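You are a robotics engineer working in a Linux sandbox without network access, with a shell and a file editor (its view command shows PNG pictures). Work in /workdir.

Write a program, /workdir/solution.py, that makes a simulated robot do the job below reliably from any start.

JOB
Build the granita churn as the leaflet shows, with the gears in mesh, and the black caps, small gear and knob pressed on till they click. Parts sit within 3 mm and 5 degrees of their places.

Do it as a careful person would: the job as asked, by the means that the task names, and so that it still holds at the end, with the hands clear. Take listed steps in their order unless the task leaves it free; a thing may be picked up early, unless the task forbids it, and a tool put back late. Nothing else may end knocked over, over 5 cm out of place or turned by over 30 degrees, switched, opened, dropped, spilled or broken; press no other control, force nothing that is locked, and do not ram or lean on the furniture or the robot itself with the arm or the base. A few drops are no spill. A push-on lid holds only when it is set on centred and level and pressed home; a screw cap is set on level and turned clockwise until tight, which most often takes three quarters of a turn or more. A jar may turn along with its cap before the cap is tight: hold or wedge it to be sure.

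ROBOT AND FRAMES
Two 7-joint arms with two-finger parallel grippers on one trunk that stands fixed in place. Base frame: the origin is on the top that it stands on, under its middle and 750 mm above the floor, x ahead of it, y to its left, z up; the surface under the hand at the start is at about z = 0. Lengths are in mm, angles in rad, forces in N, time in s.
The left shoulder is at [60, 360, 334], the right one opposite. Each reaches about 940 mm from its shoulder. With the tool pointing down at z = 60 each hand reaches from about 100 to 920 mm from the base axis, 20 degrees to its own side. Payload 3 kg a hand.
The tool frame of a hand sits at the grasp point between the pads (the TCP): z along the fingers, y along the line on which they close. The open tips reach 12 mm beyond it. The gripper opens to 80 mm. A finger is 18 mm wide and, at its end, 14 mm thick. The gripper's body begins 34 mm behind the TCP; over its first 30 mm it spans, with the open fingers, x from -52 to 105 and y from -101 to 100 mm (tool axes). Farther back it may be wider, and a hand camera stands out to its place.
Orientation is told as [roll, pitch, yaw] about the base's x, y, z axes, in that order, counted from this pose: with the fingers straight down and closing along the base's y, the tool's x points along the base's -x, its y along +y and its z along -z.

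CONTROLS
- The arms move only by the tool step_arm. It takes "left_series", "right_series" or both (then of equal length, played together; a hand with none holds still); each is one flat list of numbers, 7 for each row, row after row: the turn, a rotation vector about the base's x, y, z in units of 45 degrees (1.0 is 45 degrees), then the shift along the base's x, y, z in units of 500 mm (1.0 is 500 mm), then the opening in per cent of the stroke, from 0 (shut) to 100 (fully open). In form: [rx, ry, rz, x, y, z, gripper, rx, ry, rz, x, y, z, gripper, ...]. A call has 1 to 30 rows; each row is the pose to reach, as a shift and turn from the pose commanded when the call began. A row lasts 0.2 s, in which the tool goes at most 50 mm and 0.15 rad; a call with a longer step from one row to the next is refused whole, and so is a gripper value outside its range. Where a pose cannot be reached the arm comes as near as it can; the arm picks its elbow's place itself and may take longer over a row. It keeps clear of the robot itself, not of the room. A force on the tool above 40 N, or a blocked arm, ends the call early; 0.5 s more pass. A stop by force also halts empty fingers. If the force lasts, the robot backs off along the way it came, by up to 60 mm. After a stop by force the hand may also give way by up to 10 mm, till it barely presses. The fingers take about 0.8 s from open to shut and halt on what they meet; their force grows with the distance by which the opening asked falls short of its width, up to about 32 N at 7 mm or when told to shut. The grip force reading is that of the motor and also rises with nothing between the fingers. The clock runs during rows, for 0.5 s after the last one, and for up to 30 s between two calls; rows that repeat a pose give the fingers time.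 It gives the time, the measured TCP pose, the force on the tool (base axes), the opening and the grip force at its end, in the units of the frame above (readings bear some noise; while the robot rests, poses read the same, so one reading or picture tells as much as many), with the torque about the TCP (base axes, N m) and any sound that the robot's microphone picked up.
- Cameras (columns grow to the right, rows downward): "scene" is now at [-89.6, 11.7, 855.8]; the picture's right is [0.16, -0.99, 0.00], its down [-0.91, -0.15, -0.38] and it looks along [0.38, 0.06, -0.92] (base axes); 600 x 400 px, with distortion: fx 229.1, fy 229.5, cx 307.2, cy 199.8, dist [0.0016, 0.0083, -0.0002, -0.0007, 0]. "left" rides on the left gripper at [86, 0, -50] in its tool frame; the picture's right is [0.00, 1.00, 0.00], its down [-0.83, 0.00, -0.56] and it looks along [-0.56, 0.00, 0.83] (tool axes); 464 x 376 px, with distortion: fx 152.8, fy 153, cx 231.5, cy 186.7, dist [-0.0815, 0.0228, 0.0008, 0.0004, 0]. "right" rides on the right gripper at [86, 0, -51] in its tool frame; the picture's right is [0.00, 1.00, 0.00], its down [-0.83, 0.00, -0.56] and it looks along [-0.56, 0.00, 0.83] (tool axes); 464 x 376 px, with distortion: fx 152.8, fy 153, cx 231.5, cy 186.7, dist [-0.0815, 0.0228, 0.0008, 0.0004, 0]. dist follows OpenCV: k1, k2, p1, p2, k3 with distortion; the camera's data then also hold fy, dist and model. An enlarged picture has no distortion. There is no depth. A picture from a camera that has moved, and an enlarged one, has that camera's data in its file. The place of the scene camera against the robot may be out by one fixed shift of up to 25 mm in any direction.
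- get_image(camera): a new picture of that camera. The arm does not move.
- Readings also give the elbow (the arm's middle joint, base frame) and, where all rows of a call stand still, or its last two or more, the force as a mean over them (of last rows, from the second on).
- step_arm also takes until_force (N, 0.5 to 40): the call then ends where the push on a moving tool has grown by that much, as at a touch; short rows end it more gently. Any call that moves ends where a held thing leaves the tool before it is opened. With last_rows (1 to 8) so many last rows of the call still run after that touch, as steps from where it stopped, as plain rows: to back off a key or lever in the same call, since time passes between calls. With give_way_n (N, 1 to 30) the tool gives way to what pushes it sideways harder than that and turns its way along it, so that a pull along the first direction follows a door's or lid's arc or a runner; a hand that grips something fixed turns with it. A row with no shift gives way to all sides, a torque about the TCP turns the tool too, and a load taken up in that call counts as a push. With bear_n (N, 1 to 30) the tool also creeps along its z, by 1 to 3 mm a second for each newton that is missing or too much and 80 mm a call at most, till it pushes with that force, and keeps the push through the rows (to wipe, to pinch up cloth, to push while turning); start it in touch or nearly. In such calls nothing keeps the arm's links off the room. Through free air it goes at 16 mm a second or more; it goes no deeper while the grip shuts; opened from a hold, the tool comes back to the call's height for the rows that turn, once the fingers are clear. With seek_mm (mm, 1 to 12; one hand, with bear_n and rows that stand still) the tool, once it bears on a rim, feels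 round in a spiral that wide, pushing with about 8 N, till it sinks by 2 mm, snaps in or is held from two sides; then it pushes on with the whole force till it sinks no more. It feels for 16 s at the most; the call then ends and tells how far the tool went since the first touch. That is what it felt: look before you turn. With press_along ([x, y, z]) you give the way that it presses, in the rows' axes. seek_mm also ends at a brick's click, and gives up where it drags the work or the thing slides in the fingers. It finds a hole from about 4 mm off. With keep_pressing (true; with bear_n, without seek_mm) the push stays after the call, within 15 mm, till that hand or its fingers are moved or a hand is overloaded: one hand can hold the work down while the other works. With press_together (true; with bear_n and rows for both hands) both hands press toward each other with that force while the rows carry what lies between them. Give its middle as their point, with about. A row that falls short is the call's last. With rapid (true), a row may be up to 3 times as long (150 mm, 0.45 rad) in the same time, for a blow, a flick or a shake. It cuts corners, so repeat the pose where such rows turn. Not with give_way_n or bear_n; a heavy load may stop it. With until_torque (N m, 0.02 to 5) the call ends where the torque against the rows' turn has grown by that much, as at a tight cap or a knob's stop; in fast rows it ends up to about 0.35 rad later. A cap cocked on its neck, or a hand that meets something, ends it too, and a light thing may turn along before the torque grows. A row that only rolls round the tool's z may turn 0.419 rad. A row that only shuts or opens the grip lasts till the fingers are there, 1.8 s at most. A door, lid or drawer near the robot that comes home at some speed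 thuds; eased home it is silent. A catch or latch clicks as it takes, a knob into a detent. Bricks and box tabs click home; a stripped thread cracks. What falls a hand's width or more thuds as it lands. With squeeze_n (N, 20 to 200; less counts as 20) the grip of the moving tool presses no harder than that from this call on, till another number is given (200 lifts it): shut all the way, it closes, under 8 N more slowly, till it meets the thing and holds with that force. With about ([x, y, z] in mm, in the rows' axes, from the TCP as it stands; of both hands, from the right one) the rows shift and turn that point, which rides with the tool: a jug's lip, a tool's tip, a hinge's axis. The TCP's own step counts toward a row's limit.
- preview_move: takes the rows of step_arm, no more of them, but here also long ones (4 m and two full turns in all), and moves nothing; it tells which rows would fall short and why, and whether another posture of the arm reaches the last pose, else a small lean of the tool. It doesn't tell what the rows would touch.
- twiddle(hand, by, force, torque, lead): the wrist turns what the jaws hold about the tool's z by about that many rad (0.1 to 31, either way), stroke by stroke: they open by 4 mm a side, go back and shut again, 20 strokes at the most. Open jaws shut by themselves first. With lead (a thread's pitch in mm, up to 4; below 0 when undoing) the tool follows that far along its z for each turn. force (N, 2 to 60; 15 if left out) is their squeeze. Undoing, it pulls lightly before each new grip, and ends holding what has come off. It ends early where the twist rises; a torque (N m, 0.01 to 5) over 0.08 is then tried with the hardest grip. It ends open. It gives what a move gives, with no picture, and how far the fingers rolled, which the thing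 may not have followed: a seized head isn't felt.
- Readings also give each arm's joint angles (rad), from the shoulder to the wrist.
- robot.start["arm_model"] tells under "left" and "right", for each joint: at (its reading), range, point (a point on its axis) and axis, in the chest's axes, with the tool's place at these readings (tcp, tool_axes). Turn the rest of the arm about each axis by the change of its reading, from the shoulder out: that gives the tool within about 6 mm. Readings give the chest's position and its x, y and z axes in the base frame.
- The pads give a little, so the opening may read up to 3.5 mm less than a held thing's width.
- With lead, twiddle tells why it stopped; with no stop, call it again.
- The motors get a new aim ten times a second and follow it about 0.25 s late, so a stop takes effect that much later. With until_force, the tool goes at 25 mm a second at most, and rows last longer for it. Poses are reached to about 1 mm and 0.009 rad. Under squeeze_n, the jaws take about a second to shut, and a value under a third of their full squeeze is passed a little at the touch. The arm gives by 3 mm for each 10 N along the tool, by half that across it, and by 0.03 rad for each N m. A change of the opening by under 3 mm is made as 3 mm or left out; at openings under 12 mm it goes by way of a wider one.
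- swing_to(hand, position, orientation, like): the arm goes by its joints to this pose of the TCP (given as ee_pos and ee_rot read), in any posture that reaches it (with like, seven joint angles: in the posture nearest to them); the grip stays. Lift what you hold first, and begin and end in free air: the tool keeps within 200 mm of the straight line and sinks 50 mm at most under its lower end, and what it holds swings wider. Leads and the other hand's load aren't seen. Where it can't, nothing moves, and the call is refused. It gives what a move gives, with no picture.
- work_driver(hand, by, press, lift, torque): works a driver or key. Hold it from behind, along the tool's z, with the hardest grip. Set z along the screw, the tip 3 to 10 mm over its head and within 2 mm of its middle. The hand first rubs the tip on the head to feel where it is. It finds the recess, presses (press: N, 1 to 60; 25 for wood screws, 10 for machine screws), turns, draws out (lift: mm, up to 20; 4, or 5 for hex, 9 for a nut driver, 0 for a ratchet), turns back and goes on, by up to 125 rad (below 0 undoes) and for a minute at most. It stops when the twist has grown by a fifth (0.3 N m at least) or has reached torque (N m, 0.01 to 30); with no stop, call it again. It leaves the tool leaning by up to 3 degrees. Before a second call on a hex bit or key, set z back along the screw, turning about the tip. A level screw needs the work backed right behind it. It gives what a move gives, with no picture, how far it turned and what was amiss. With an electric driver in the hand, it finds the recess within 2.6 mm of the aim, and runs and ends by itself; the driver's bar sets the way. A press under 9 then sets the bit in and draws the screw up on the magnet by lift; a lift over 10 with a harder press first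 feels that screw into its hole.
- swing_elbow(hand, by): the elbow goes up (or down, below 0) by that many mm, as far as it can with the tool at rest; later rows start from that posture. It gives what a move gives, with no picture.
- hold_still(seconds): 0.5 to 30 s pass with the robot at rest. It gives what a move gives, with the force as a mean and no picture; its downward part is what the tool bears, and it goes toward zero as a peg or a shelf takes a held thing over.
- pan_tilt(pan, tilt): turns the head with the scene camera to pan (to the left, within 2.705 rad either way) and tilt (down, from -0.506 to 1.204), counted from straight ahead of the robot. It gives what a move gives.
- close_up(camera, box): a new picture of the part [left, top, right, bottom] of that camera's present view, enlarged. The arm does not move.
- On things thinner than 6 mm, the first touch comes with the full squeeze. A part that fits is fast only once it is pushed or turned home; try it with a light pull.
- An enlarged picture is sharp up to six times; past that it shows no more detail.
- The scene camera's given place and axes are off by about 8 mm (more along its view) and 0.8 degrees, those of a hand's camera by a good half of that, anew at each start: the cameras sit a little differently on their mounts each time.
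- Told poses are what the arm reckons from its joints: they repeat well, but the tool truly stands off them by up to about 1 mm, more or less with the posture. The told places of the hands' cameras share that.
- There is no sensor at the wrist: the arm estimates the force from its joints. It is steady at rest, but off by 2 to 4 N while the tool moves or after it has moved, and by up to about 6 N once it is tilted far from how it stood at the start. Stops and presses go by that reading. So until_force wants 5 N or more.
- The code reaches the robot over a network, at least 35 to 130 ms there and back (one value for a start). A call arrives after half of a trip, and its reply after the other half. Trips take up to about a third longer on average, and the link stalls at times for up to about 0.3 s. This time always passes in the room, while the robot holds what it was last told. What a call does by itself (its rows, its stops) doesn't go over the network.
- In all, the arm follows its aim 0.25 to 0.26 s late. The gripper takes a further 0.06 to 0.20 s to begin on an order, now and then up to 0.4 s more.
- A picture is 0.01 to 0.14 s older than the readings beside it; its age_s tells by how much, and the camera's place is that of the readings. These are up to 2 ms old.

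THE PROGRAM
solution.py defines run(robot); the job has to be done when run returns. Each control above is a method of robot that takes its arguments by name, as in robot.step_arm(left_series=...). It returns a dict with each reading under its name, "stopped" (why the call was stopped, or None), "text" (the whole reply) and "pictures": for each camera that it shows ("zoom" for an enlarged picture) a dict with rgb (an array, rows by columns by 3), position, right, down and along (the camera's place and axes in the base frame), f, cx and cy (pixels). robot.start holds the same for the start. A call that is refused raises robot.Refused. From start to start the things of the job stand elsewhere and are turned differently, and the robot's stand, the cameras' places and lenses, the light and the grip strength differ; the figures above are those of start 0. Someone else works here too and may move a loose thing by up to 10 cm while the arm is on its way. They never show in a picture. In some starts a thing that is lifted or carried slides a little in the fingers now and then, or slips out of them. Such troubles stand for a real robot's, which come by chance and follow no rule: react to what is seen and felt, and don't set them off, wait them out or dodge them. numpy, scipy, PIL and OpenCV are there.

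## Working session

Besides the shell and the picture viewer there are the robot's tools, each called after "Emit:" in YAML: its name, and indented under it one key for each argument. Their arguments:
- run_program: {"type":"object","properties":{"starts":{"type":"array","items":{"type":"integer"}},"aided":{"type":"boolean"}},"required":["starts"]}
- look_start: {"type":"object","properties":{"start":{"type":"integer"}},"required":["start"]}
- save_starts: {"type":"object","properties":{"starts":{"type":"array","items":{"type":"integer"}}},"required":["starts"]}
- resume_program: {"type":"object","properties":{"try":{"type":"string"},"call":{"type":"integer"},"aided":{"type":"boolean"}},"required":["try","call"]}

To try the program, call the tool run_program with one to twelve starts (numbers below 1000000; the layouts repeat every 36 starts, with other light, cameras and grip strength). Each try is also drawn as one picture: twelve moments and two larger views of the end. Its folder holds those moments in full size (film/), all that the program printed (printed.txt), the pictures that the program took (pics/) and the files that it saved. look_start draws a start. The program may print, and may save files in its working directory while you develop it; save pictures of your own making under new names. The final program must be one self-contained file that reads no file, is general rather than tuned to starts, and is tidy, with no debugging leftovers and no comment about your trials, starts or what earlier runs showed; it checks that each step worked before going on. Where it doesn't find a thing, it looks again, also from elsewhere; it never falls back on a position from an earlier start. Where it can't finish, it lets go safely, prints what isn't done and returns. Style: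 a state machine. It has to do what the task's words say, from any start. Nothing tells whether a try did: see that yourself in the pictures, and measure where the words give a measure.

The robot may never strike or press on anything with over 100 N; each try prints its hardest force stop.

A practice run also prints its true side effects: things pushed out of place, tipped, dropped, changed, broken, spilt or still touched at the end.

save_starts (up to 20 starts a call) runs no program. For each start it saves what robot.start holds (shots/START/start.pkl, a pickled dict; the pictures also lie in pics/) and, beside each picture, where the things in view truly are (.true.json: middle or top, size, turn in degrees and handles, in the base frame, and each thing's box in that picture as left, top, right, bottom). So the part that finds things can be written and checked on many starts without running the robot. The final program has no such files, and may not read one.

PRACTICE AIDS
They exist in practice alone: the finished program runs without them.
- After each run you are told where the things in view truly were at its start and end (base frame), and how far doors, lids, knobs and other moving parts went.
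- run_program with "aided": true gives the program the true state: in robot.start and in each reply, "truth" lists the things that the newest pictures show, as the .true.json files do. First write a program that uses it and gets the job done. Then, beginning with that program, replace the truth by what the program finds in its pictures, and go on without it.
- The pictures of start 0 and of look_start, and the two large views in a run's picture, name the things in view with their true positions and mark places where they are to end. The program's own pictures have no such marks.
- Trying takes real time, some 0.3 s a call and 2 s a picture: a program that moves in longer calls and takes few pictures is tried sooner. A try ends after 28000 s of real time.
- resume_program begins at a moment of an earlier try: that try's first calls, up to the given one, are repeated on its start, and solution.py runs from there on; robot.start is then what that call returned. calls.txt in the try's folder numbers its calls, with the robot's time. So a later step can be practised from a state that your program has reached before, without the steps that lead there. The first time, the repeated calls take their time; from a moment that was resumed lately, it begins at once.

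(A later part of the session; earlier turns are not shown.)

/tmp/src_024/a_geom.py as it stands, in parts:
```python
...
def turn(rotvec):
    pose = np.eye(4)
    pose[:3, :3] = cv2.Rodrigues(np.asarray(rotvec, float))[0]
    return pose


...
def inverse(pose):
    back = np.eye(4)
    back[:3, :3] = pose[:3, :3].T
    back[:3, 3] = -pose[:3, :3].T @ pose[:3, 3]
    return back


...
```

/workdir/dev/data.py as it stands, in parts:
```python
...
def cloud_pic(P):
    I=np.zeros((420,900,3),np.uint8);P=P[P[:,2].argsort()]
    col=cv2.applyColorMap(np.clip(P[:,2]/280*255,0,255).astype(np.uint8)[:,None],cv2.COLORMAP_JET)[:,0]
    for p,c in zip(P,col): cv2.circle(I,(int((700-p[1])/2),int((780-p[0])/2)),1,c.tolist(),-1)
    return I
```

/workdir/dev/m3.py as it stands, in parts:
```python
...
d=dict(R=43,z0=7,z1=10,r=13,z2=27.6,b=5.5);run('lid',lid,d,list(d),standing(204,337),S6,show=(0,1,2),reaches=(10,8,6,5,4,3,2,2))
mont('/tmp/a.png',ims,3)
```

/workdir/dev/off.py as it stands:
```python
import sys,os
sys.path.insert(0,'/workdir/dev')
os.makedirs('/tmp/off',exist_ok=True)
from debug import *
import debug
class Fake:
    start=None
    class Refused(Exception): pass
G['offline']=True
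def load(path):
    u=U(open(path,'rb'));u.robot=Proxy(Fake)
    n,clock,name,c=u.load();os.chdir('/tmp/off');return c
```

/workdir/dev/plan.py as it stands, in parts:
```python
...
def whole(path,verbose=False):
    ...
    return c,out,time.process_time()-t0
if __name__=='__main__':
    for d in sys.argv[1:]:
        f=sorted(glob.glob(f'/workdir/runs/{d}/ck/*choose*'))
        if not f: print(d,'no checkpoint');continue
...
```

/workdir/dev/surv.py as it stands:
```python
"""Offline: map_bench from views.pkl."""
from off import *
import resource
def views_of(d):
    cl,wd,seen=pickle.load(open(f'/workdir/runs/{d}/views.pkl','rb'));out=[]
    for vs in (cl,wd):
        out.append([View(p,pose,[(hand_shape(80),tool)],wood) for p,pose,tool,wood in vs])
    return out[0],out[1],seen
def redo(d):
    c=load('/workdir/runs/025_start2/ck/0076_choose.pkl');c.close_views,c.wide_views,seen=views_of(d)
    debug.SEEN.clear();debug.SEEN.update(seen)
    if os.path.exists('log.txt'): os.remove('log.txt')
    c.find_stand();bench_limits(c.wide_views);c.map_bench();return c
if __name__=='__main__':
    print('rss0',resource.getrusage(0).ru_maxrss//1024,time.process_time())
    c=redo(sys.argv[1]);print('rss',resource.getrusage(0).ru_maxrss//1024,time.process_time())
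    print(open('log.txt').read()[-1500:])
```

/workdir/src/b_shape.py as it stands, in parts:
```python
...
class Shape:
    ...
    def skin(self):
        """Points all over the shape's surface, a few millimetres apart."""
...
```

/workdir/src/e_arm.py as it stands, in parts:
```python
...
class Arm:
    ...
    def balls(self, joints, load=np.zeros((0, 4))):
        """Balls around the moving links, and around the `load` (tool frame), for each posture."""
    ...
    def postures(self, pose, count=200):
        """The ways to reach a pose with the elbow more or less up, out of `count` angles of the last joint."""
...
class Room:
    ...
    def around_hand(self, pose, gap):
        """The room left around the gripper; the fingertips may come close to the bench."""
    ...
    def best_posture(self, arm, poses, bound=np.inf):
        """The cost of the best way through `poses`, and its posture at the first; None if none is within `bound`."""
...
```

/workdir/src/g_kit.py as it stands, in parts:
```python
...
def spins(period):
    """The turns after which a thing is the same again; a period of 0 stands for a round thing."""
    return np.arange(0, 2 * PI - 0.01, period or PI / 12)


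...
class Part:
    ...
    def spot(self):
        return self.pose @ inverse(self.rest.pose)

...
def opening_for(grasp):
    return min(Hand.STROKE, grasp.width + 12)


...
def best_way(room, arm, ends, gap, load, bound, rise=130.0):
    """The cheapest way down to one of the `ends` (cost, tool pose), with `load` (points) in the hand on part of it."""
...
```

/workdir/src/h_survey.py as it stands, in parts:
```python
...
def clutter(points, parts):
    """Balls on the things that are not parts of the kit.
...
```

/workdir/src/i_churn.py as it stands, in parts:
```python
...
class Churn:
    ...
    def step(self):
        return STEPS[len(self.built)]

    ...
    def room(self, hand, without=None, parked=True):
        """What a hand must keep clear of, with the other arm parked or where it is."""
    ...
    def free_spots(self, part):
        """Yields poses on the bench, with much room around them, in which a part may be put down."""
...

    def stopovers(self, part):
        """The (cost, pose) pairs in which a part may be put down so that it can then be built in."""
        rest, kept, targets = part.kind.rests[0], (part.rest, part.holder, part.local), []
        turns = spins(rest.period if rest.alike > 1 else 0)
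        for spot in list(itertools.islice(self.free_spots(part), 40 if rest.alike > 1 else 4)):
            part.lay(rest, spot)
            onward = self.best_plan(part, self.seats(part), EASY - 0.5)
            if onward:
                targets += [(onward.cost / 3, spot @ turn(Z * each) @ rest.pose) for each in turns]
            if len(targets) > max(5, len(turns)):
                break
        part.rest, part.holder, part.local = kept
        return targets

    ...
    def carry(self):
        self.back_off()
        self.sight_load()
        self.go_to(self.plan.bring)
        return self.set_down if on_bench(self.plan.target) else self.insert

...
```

Emit:
run_program:
  starts: [67,41,42,65,51,70,69]
  aided: true

```text
start 67: the program ran to its end; ended at 73 s after 68 calls; force stops 0; side effects: none; picture: runs/035_start67/film.png
truly, at the start (base frame, mm): churn stand middle [388.0, -403.0, 82.0], turned -88.0 degrees; chiller pack middle [453.0, -39.0, 47.0], turned 83.0 degrees; chiller pack middle [209.0, -56.0, 47.0], turned 20.0 degrees; chiller pack middle [454.0, -122.0, 47.0], turned 24.0 degrees; chiller pack middle [360.0, -32.0, 47.0], turned -167.0 degrees; freezing can middle [418.0, -231.0, 53.0], turned 73.0 degrees; churn paddle middle [271.0, -764.0, 75.0], turned -15.0 degrees; can lid middle [176.0, -184.0, 14.0], turned -90.0 degrees; gear bridge middle [232.0, -387.0, 13.0], turned -78.0 degrees; large gear middle [350.0, -597.0, 13.0], turned 68.0 degrees; locking cap middle [153.0, -421.0, 9.0], turned -150.0 degrees; locking cap middle [460.0, -675.0, 9.0], turned 73.0 degrees; small gear middle [172.0, -640.0, 11.0], turned 104.0 degrees; crank knob middle [392.0, -678.0, 9.0], turned 110.0 degrees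; press spindle middle [425.0, 35.0, 31.0], turned -90.0 degrees; spindle holder middle [425.0, 35.0, 15.0], turned -90.0 degrees
truly, at the end (base frame, mm): churn stand middle [388.0, -403.0, 82.0], turned -88.0 degrees; chiller pack middle [453.0, -39.0, 47.0], turned 83.0 degrees; chiller pack middle [209.0, -56.0, 47.0], turned 20.0 degrees; chiller pack middle [454.0, -122.0, 47.0], turned 24.0 degrees; chiller pack middle [360.0, -32.0, 47.0], turned -167.0 degrees; freezing can middle [418.0, -231.0, 53.0], turned 73.0 degrees; churn paddle middle [271.0, -764.0, 75.0], turned -15.0 degrees; can lid middle [176.0, -184.0, 14.0], turned -90.0 degrees; gear bridge middle [232.0, -387.0, 13.0], turned -78.0 degrees; large gear middle [350.0, -597.0, 13.0], turned 68.0 degrees; locking cap middle [153.0, -421.0, 9.0], turned -150.0 degrees; locking cap middle [460.0, -675.0, 9.0], turned 73.0 degrees; small gear middle [172.0, -640.0, 11.0], turned 104.0 degrees; crank knob middle [392.0, -678.0, 9.0], turned 110.0 degrees; leaflet middle [632.0, -380.0, 133.0], turned -90.0 degrees
real 109 cpu 27 MB 348

start 41: the program ran to its end; ended at 77 s after 75 calls; force stops 0; side effects: none; picture: runs/035_start41/film.png
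truly, at the start (base frame, mm): churn stand middle [411.0, 3.0, 82.0], turned -110.0 degrees; chiller pack middle [412.0, 161.0, 47.0], turned -164.0 degrees; chiller pack middle [267.0, 331.0, 47.0], turned -34.0 degrees; chiller pack middle [184.0, 250.0, 47.0], turned -100.0 degrees; chiller pack middle [403.0, 371.0, 47.0], turned 153.0 degrees; freezing can middle [452.0, 258.0, 53.0], turned -128.0 degrees; churn paddle middle [365.0, -291.0, 75.0], turned 28.0 degrees; can lid middle [304.0, 217.0, 14.0], turned -3.0 degrees; gear bridge middle [265.0, 18.0, 13.0], turned -90.0 degrees; large gear middle [168.0, 82.0, 13.0], turned 47.0 degrees; locking cap middle [262.0, -314.0, 9.0], turned -159.0 degrees; locking cap middle [137.0, -276.0, 9.0], turned -134.0 degrees; small gear middle [81.0, -97.0, 11.0], turned 135.0 degrees; crank knob middle [256.0, -215.0, 9.0], turned -159.0 degrees; leaflet middle [632.0, 20.0, 133.0], turned -90.0 degrees; press spindle middle [425.0, 435.0, 31.0], turned -90.0 degrees
truly, at the end (base frame, mm): churn stand middle [411.0, 3.0, 82.0], turned -110.0 degrees; chiller pack middle [412.0, 161.0, 47.0], turned -164.0 degrees; chiller pack middle [267.0, 331.0, 47.0], turned -34.0 degrees; chiller pack middle [184.0, 250.0, 47.0], turned -100.0 degrees; chiller pack middle [403.0, 371.0, 47.0], turned 153.0 degrees; freezing can middle [452.0, 258.0, 53.0], turned -128.0 degrees; churn paddle middle [365.0, -291.0, 75.0], turned 28.0 degrees; can lid middle [304.0, 217.0, 14.0], turned -3.0 degrees; gear bridge middle [265.0, 18.0, 13.0], turned -90.0 degrees; large gear middle [168.0, 82.0, 13.0], turned 47.0 degrees; locking cap middle [262.0, -314.0, 9.0], turned -159.0 degrees; locking cap middle [137.0, -276.0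, 9.0], turned -134.0 degrees; small gear middle [81.0, -97.0, 11.0], turned 135.0 degrees; crank knob middle [256.0, -215.0, 9.0], turned -159.0 degrees; leaflet middle [632.0, 20.0, 133.0], turned -90.0 degrees
real 122 cpu 28 MB 348

start 42: the program ran to its end; ended at 72 s after 68 calls; force stops 0; side effects: none; picture: runs/035_start42/film.png
truly, at the start (base frame, mm): churn stand middle [369.0, -380.0, 82.0], turned -90.0 degrees; chiller pack middle [106.0, -135.0, 47.0], turned 127.0 degrees; chiller pack middle [455.0, -60.0, 47.0], turned 160.0 degrees; chiller pack middle [350.0, -25.0, 47.0], turned -11.0 degrees; chiller pack middle [147.0, -223.0, 47.0], turned 119.0 degrees; freezing can middle [433.0, -175.0, 53.0], turned -66.0 degrees; churn paddle middle [96.0, -610.0, 75.0], turned -83.0 degrees; can lid middle [253.0, -181.0, 14.0], turned 106.0 degrees; gear bridge middle [245.0, -380.0, 13.0], turned -90.0 degrees; large gear middle [487.0, -384.0, 13.0], turned -100.0 degrees; locking cap middle [155.0, -432.0, 9.0], turned -52.0 degrees; locking cap middle [331.0, -568.0, 9.0], turned -99.0 degrees; small gear middle [459.0, -568.0, 11.0], turned 6.0 degrees; crank knob middle [158.0, -298.0, 9.0], turned -62.0 degrees; press spindle middle [425.0, 35.0, 31.0], turned -90.0 degrees; handwheel middle [515.0, 60.0, 9.0], turned -90.0 degrees
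truly, at the end (base frame, mm): churn stand middle [369.0, -380.0, 82.0], turned -90.0 degrees; chiller pack middle [106.0, -135.0, 47.0], turned 127.0 degrees; chiller pack middle [455.0, -60.0, 47.0], turned 160.0 degrees; chiller pack middle [350.0, -25.0, 47.0], turned -11.0 degrees; chiller pack middle [147.0, -223.0, 47.0], turned 119.0 degrees; freezing can middle [433.0, -175.0, 53.0], turned -66.0 degrees; churn paddle middle [96.0, -610.0, 75.0], turned -83.0 degrees; can lid middle [253.0, -181.0, 14.0], turned 106.0 degrees; gear bridge middle [245.0, -380.0, 13.0], turned -90.0 degrees; large gear middle [487.0, -384.0, 13.0], turned -100.0 degrees; locking cap middle [155.0, -432.0, 9.0], turned -52.0 degrees; locking cap middle [331.0, -568.0, 9.0], turned -99.0 degrees; small gear middle [459.0, -568.0, 11.0], turned 6.0 degrees; crank knob middle [158.0, -298.0, 9.0], turned -62.0 degrees; leaflet middle [632.0, -380.0, 133.0], turned -90.0 degrees
real 112 cpu 26 MB 334

start 65: the program ran to its end; ended at 75 s after 74 calls; force stops 0; side effects: none; picture: runs/035_start65/film.png
truly, at the start (base frame, mm): churn stand middle [363.0, -18.0, 82.0], turned -85.0 degrees; chiller pack middle [73.0, 130.0, 47.0], turned 20.0 degrees; chiller pack middle [268.0, 261.0, 47.0], turned 86.0 degrees; chiller pack middle [107.0, 227.0, 47.0], turned -173.0 degrees; chiller pack middle [416.0, 301.0, 47.0], turned -23.0 degrees; freezing can middle [357.0, 201.0, 53.0], turned 7.0 degrees; churn paddle middle [371.0, -219.0, 75.0], turned 93.0 degrees; can lid middle [171.0, 140.0, 14.0], turned -87.0 degrees; gear bridge middle [156.0, -23.0, 13.0], turned 46.0 degrees; large gear middle [47.0, -233.0, 13.0], turned 149.0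 degrees; locking cap middle [260.0, -442.0, 9.0], turned -90.0 degrees; locking cap middle [179.0, -247.0, 9.0], turned -54.0 degrees; small gear middle [219.0, -174.0, 11.0], turned -130.0 degrees; crank knob middle [385.0, -400.0, 9.0], turned -152.0 degrees; leaflet middle [578.0, -33.0, 133.0], turned -90.0 degrees; granita pot middle [230.0, -615.0, 28.0], turned -90.0 degrees
truly, at the end (base frame, mm): churn stand middle [363.0, -18.0, 82.0], turned -85.0 degrees; chiller pack middle [73.0, 130.0, 47.0], turned 20.0 degrees; chiller pack middle [268.0, 261.0, 47.0], turned 86.0 degrees; chiller pack middle [107.0, 227.0, 47.0], turned -173.0 degrees; chiller pack middle [416.0, 301.0, 47.0], turned -23.0 degrees; freezing can middle [357.0, 201.0, 53.0], turned 7.0 degrees; churn paddle middle [371.0, -219.0, 75.0], turned 93.0 degrees; can lid middle [171.0, 140.0, 14.0], turned -87.0 degrees; gear bridge middle [156.0, -23.0, 13.0], turned 46.0 degrees; large gear middle [47.0, -233.0, 13.0], turned 149.0 degrees; locking cap middle [260.0, -442.0, 9.0], turned -90.0 degrees; locking cap middle [179.0, -247.0, 9.0], turned -54.0 degrees; small gear middle [219.0, -174.0, 11.0], turned -130.0 degrees; crank knob middle [385.0, -400.0, 9.0], turned -152.0 degrees; leaflet middle [578.0, -33.0, 133.0], turned -90.0 degrees
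real 116 cpu 27 MB 343

start 51: the program ran to its end; ended at 78 s after 75 calls; force stops 0; side effects: none; picture: runs/035_start51/film.png
truly, at the start (base frame, mm): churn stand middle [350.0, 25.0, 82.0], turned -87.0 degrees; chiller pack middle [497.0, 270.0, 47.0], turned 121.0 degrees; chiller pack middle [390.0, 309.0, 47.0], turned -179.0 degrees; chiller pack middle [343.0, 385.0, 47.0], turned 17.0 degrees; chiller pack middle [260.0, 308.0, 47.0], turned 107.0 degrees; freezing can middle [415.0, 190.0, 53.0], turned -90.0 degrees; churn paddle middle [123.0, -25.0, 75.0], turned 83.0 degrees; can lid middle [279.0, 190.0, 14.0], turned 6.0 degrees; gear bridge middle [232.0, -147.0, 13.0], turned -162.0 degrees; large gear middle [52.0, -166.0, 13.0], turned 158.0 degrees; locking cap middle [379.0, -148.0, 9.0], turned 165.0 degrees; locking cap middle [474.0, -260.0, 9.0], turned 170.0 degrees; small gear middle [454.0, -199.0, 11.0], turned 120.0 degrees; crank knob middle [170.0, 169.0, 9.0], turned 16.0 degrees; leaflet middle [627.0, -50.0, 133.0], turned -91.0 degrees; press spindle middle [425.0, 435.0, 31.0], turned -90.0 degrees
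truly, at the end (base frame, mm): churn stand middle [350.0, 25.0, 82.0], turned -87.0 degrees; chiller pack middle [497.0, 270.0, 47.0], turned 121.0 degrees; chiller pack middle [390.0, 309.0, 47.0], turned -179.0 degrees; chiller pack middle [343.0, 385.0, 47.0], turned 17.0 degrees; chiller pack middle [260.0, 308.0, 47.0], turned 107.0 degrees; freezing can middle [415.0, 190.0, 53.0], turned -90.0 degrees; churn paddle middle [123.0, -25.0, 75.0], turned 83.0 degrees; can lid middle [279.0, 190.0, 14.0], turned 6.0 degrees; gear bridge middle [232.0, -147.0, 13.0], turned -162.0 degrees; large gear middle [52.0, -166.0, 13.0], turned 158.0 degrees; locking cap middle [379.0, -148.0, 9.0], turned 165.0 degrees; locking cap middle [474.0, -260.0, 9.0], turned 170.0 degrees; small gear middle [454.0, -199.0, 11.0], turned 120.0 degrees; crank knob middle [170.0, 169.0, 9.0], turned 16.0 degrees; leaflet middle [627.0, -50.0, 133.0], turned -91.0 degrees
real 118 cpu 27 MB 345

start 70: the program ran to its end; ended at 83 s after 74 calls; force stops 0; side effects: none; picture: runs/035_start70/film.png
truly, at the start (base frame, mm): churn stand middle [331.0, -19.0, 82.0], turned 131.0 degrees; chiller pack middle [326.0, 346.0, 47.0], turned -82.0 degrees; chiller pack middle [144.0, 253.0, 47.0], turned -114.0 degrees; chiller pack middle [485.0, 293.0, 47.0], turned 30.0 degrees; chiller pack middle [514.0, 399.0, 47.0], turned 169.0 degrees; freezing can middle [379.0, 239.0, 53.0], turned -84.0 degrees; churn paddle middle [416.0, -227.0, 75.0], turned 158.0 degrees; can lid middle [233.0, 217.0, 14.0], turned -101.0 degrees; gear bridge middle [101.0, 88.0, 13.0], turned 95.0 degrees; large gear middle [415.0, -369.0, 13.0], turned -138.0 degrees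; locking cap middle [191.0, -179.0, 9.0], turned 101.0 degrees; locking cap middle [320.0, -223.0, 9.0], turned 3.0 degrees; small gear middle [171.0, -281.0, 11.0], turned -147.0 degrees; crank knob middle [481.0, -49.0, 9.0], turned -87.0 degrees; leaflet middle [611.0, 38.0, 133.0], turned -92.0 degrees; granita pot middle [280.0, -565.0, 28.0], turned -90.0 degrees
truly, at the end (base frame, mm): churn stand middle [331.0, -19.0, 82.0], turned 131.0 degrees; chiller pack middle [326.0, 346.0, 47.0], turned -82.0 degrees; chiller pack middle [144.0, 253.0, 47.0], turned -114.0 degrees; chiller pack middle [485.0, 293.0, 47.0], turned 30.0 degrees; chiller pack middle [514.0, 399.0, 47.0], turned 169.0 degrees; freezing can middle [379.0, 239.0, 53.0], turned -84.0 degrees; churn paddle middle [416.0, -227.0, 75.0], turned 158.0 degrees; can lid middle [233.0, 217.0, 14.0], turned -101.0 degrees; gear bridge middle [101.0, 88.0, 13.0], turned 95.0 degrees; large gear middle [415.0, -369.0, 13.0], turned -138.0 degrees; locking cap middle [191.0, -179.0, 9.0], turned 101.0 degrees; locking cap middle [320.0, -223.0, 9.0], turned 3.0 degrees; small gear middle [171.0, -281.0, 11.0], turned -147.0 degrees; crank knob middle [481.0, -49.0, 9.0], turned -87.0 degrees; leaflet middle [611.0, 38.0, 133.0], turned -92.0 degrees
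real 124 cpu 27 MB 348

start 69: the program ran to its end; ended at 83 s after 75 calls; force stops 0; side effects: none; picture: runs/035_start69/film.png
truly, at the start (base frame, mm): churn stand middle [357.0, 62.0, 82.0], turned -97.0 degrees; chiller pack middle [169.0, -2.0, 47.0], turned 161.0 degrees; chiller pack middle [444.0, 255.0, 47.0], turned 60.0 degrees; chiller pack middle [400.0, 380.0, 47.0], turned 177.0 degrees; freezing can middle [347.0, 227.0, 53.0], turned -179.0 degrees; churn paddle middle [426.0, -299.0, 75.0], turned -154.0 degrees; can lid middle [182.0, 248.0, 14.0], turned -87.0 degrees; gear bridge middle [96.0, -121.0, 13.0], turned 29.0 degrees; large gear middle [323.0, -320.0, 13.0], turned -156.0 degrees; locking cap middle [230.0, -66.0, 9.0], turned 128.0 degrees; locking cap middle [456.0, -141.0, 9.0], turned 42.0 degrees; small gear middle [111.0, 166.0, 11.0], turned -15.0 degrees; crank knob middle [408.0, -80.0, 9.0], turned 172.0 degrees; leaflet middle [582.0, 70.0, 133.0], turned -90.0 degrees
truly, at the end (base frame, mm): churn stand middle [357.0, 62.0, 82.0], turned -97.0 degrees; chiller pack middle [169.0, -2.0, 47.0], turned 161.0 degrees; chiller pack middle [192.0, 432.0, 47.0], turned 78.0 degrees; chiller pack middle [444.0, 255.0, 47.0], turned 60.0 degrees; chiller pack middle [400.0, 380.0, 47.0], turned 177.0 degrees; freezing can middle [347.0, 227.0, 53.0], turned -179.0 degrees; churn paddle middle [426.0, -299.0, 75.0], turned -154.0 degrees; can lid middle [182.0, 248.0, 14.0], turned -87.0 degrees; gear bridge middle [96.0, -121.0, 13.0], turned 29.0 degrees; large gear middle [323.0, -320.0, 13.0], turned -156.0 degrees; locking cap middle [230.0, -66.0, 9.0], turned 128.0 degrees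; locking cap middle [456.0, -141.0, 9.0], turned 42.0 degrees; small gear middle [111.0, 166.0, 11.0], turned -15.0 degrees; crank knob middle [408.0, -80.0, 9.0], turned 172.0 degrees; leaflet middle [582.0, 70.0, 133.0], turned -90.0 degrees
real 117 cpu 26 MB 353
```

```bash
cd /workdir; echo full > dev/mode.txt; cd dev; grep -E "MISPLACED|MISSING|TROUBLE" ../runs/03[45]*/log.txt; (python3 plan.py 035_start67 035_start41 035_start42 & python3 plan.py 035_start65 035_start51 035_start70 035_start69; wait)
```

```text
035_start67 13s FAIL there is no way to take the bridge
035_start65 24s chiller p>bench r c6.7 g2.4 w66 l50/50 3s | chiller p l c4.0 g1.2 w66 l23/23 2s | cap r c4.2 g1.8 w19 l34/34 1s | large gea>bench l c7.5 g2.8 w50 l32/32 5s | knob r c2.8 g0.4 w18 l37/51 0s
035_start41 21s chiller p r c4.6 g1.4 w66 l23/23 2s | bridge>bench r c6.8 g5.6 w8 l11/11 2s | cap>bench l c11.1 g4.7 w19 l54/54 3s | knob r c2.7 g0.4 w18 l37/51 1s
035_start51 13s chiller p l c5.2 g1.7 w20 l11/11 1s | large gea l c5.0 g1.0 w50 l23/23 3s | knob r c4.2 g0.4 w18 l37/51 0s
035_start70 19s chiller p>bench r c6.2 g2.6 w66 l54/54 3s | bridge r c4.0 g0.0 w30 l0/0 2s | small gea l c4.3 g2.6 w16 l54/54 2s | FAIL there is no way to take the knob
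035_start69 3s FAIL there is no way to take the chiller pack
035_start42 40s chiller p r c4.6 g1.2 w66 l23/23 2s | chiller p>bench l c4.5 g2.0 w66 l32/32 1s | bridge>bench l c9.3 g7.8 w30 l34/34 7s | cap>bench r c9.8 g2.6 w19 l54/54 5s | FAIL there is no way to take the large gear
```

```bash
cd /workdir && cat > dev/why.py <<'EOF'
from plan import *
from data import cloud_pic
def why(c):
    kind=c.step.kind
    for part in [p for p in c.parts if p.kind is kind and p.holder is None]:
        print(' part',p6(part.spot).round()[[0,1,5]]);res=[];rooms={h:c.room(h,without=part) for h in c.hands};room=rooms[c.hands[0]]
        for g in part.rest.grasps:
            for yaw in spins(part.rest.period):
                pose=part.spot@turn(Z*yaw)@g.pose;res.append((room.around_hand(pose,opening_for(g)),g,pose))
        res.sort(key=lambda r:-r[0]);ok=[r for r in res if r[0]>1.5];print('  hand fits',len(ok),'of',len(res),'best',round(res[0][0],1),p6(res[0][2]@POINTING_DOWN).round())
        for h in c.hands:
            reach=[r for r in ok if len(h.arm.postures(r[2]))]
            post=[r for r in reach if rooms[h].best_posture(h.arm,[r[2]])]
            way=[r for r in post if best_way(rooms[h],h.arm,[(0,r[2])],opening_for(r[1]),carry(inverse(r[2]),part.skin[::8]),99)]
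            print('  ',h.name,'aimed',h.aimed,'reach',len(reach),'posture',len(post),'way',len(way),way and p6(way[0][2]@POINTING_DOWN).round())
        print('  stopovers',len(c.stopovers(part)),'free',len(list(itertools.islice(c.free_spots(part),40))))
if __name__=='__main__':
    ims=[]
    for d in sys.argv[1:]:
        c,out,t=whole(sorted(glob.glob(f'/workdir/runs/{d}/ck/*choose*'))[0]);print(d,out[-1],len(c.built))
        if len(c.built)<13: why(c)
        I=cloud_pic(np.vstack([c.clutter[:,:3],TRUNK.balls[TRUNK.balls[:,2]<100,:3]]+[p.skin for p in c.parts]));cv2.putText(I,d,(5,20),0,.6,(255,255,255));ims.append(I[:,50:800])
    if len(ims)%2: ims.append(0*ims[0])
    cv2.imwrite('/tmp/a.png',np.vstack([np.hstack(ims[i:i+2]) for i in range(0,len(ims),2)]))
EOF
cd dev; python3 why.py 035_start67 035_start70 035_start69 035_start42 034_start46 034_start45
```

```text
035_start67 FAIL there is no way to take the bridge 7
 part [ 231. -387.  -78.]
  hand fits 4 of 222 best 10.1 [ 239. -423.   23.    0.    0.   27.]
   right aimed True reach 4 posture 3 way 0 []
   left aimed True reach 2 posture 0 way 0 []
  stopovers 6 free 40
035_start70 FAIL there is no way to take the knob 12
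 part [480. -51. -87.]
  hand fits 0 of 107 best -8.1 [479. -51.  15.  -0. -11.   3.]
   right aimed True reach 0 posture 0 way 0 []
   left aimed True reach 0 posture 0 way 0 []
  stopovers 6 free 40
035_start69 FAIL there is no way to take the chiller pack 3
 part [192. 432.  78.]
  hand fits 2 of 148 best 7.8 [ 197.  452.   95.    0.  -11. -102.]
   right aimed True reach 0 posture 0 way 0 []
   left aimed True reach 1 posture 1 way 0 []
  stopovers 6 free 40
035_start42 FAIL there is no way to take the large gear 11
 part [ 489. -385.  180.]
  hand fits 0 of 552 best -6.9 [ 488. -385.   15.   -0.  -11.    9.]
   right aimed True reach 0 posture 0 way 0 []
   left aimed True reach 0 posture 0 way 0 []
  stopovers 48 free 14
034_start46 FAIL there is no way to take the chiller pack 3
 part [ 208. -430.   92.]
  hand fits 2 of 148 best 11.6 [ 209. -430.   95.    0.  -11. -178.]
   right aimed True reach 2 posture 1 way 0 []
   left aimed True reach 0 posture 0 way 0 []
  stopovers 6 free 40
034_start45 FAIL there is no way to take the knob 12
 part [ 88. -40. 122.]
  hand fits 24 of 107 best 5.1 [ 94. -50.  16.   0. -32. 122.]
   right aimed True reach 24 posture 24 way 14 [ 94. -50.  16.   0. -32. 122.]
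   left aimed True reach 24 posture 24 way 18 [ 94. -50.  16.   0. -32. 122.]
  stopovers 6 free 40
```

View /tmp/a.png

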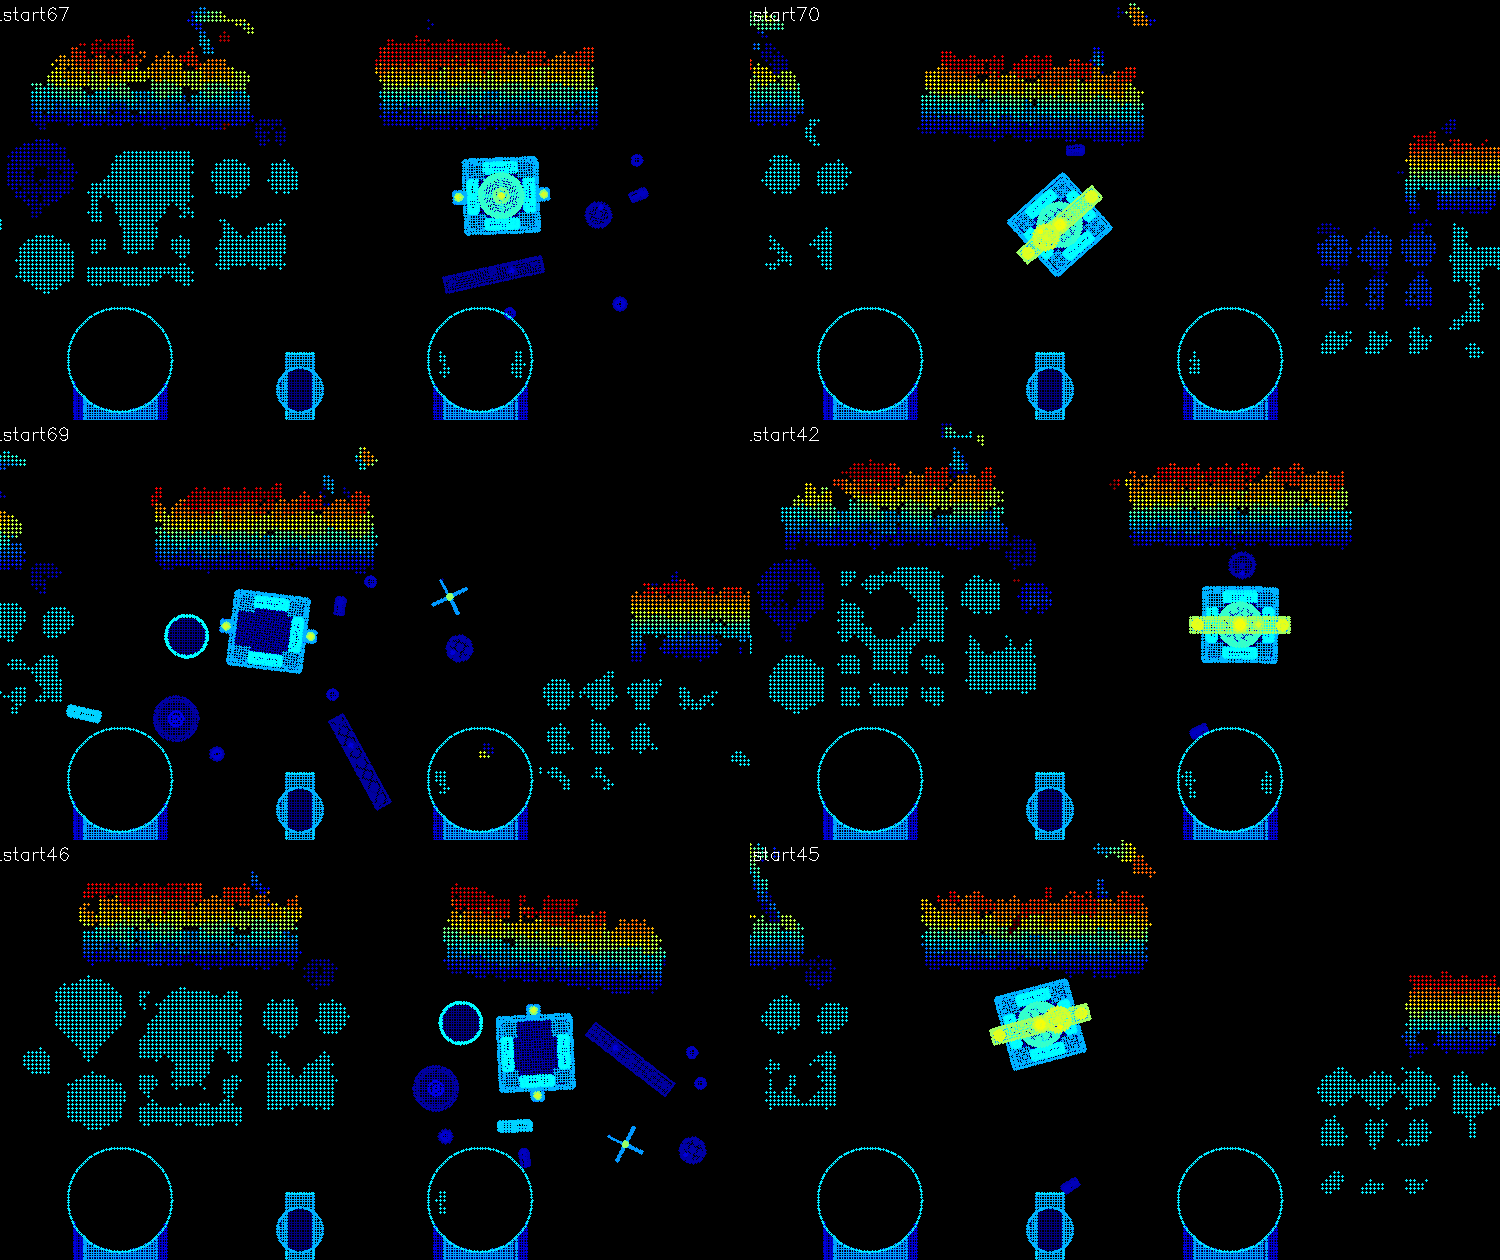

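```bash
cd /workdir; wc -l src/*.py dev/*.py; ls runs | tail -40
```

```text
   101 src/a_geom.py
   149 src/b_shape.py
   178 src/c_parts.py
   266 src/d_fit.py
   212 src/e_arm.py
   171 src/f_hand.py
   208 src/g_kit.py
   160 src/h_survey.py
   653 src/i_churn.py
    25 dev/data.py
   146 dev/debug.py
    45 dev/e1.py
    14 dev/e2.py
    13 dev/ex.py
    53 dev/k0.py
    16 dev/lay.py
    71 dev/lib.py
    14 dev/m2.py
     6 dev/m3.py
    55 dev/m_parts.py
    38 dev/m_stand.py
    14 dev/mont.py
    12 dev/off.py
    27 dev/plan.py
    12 dev/show.py
     2 dev/stub.py
     9 dev/sub.py
    17 dev/surv.py
    24 dev/t_fk.py
    24 dev/why.py
    52 dev/x0.py
  2787 total
014_start0
015_start0
016_start0
017_start0
018_start0
019_start0
020_start0
021_start6
022_start0
023_start0
024_start0
025_start1
025_start2
026_start2
027_start2
028_start2
029_start2
030_start2
031_start2
032_start2
033_start2
034_start39
034_start41
034_start42
034_start44
034_start45
034_start46
034_start47
034_start51
034_start56
034_start58
034_start65
034_start67
035_start41
035_start42
035_start51
035_start65
035_start67
035_start69
035_start70
```

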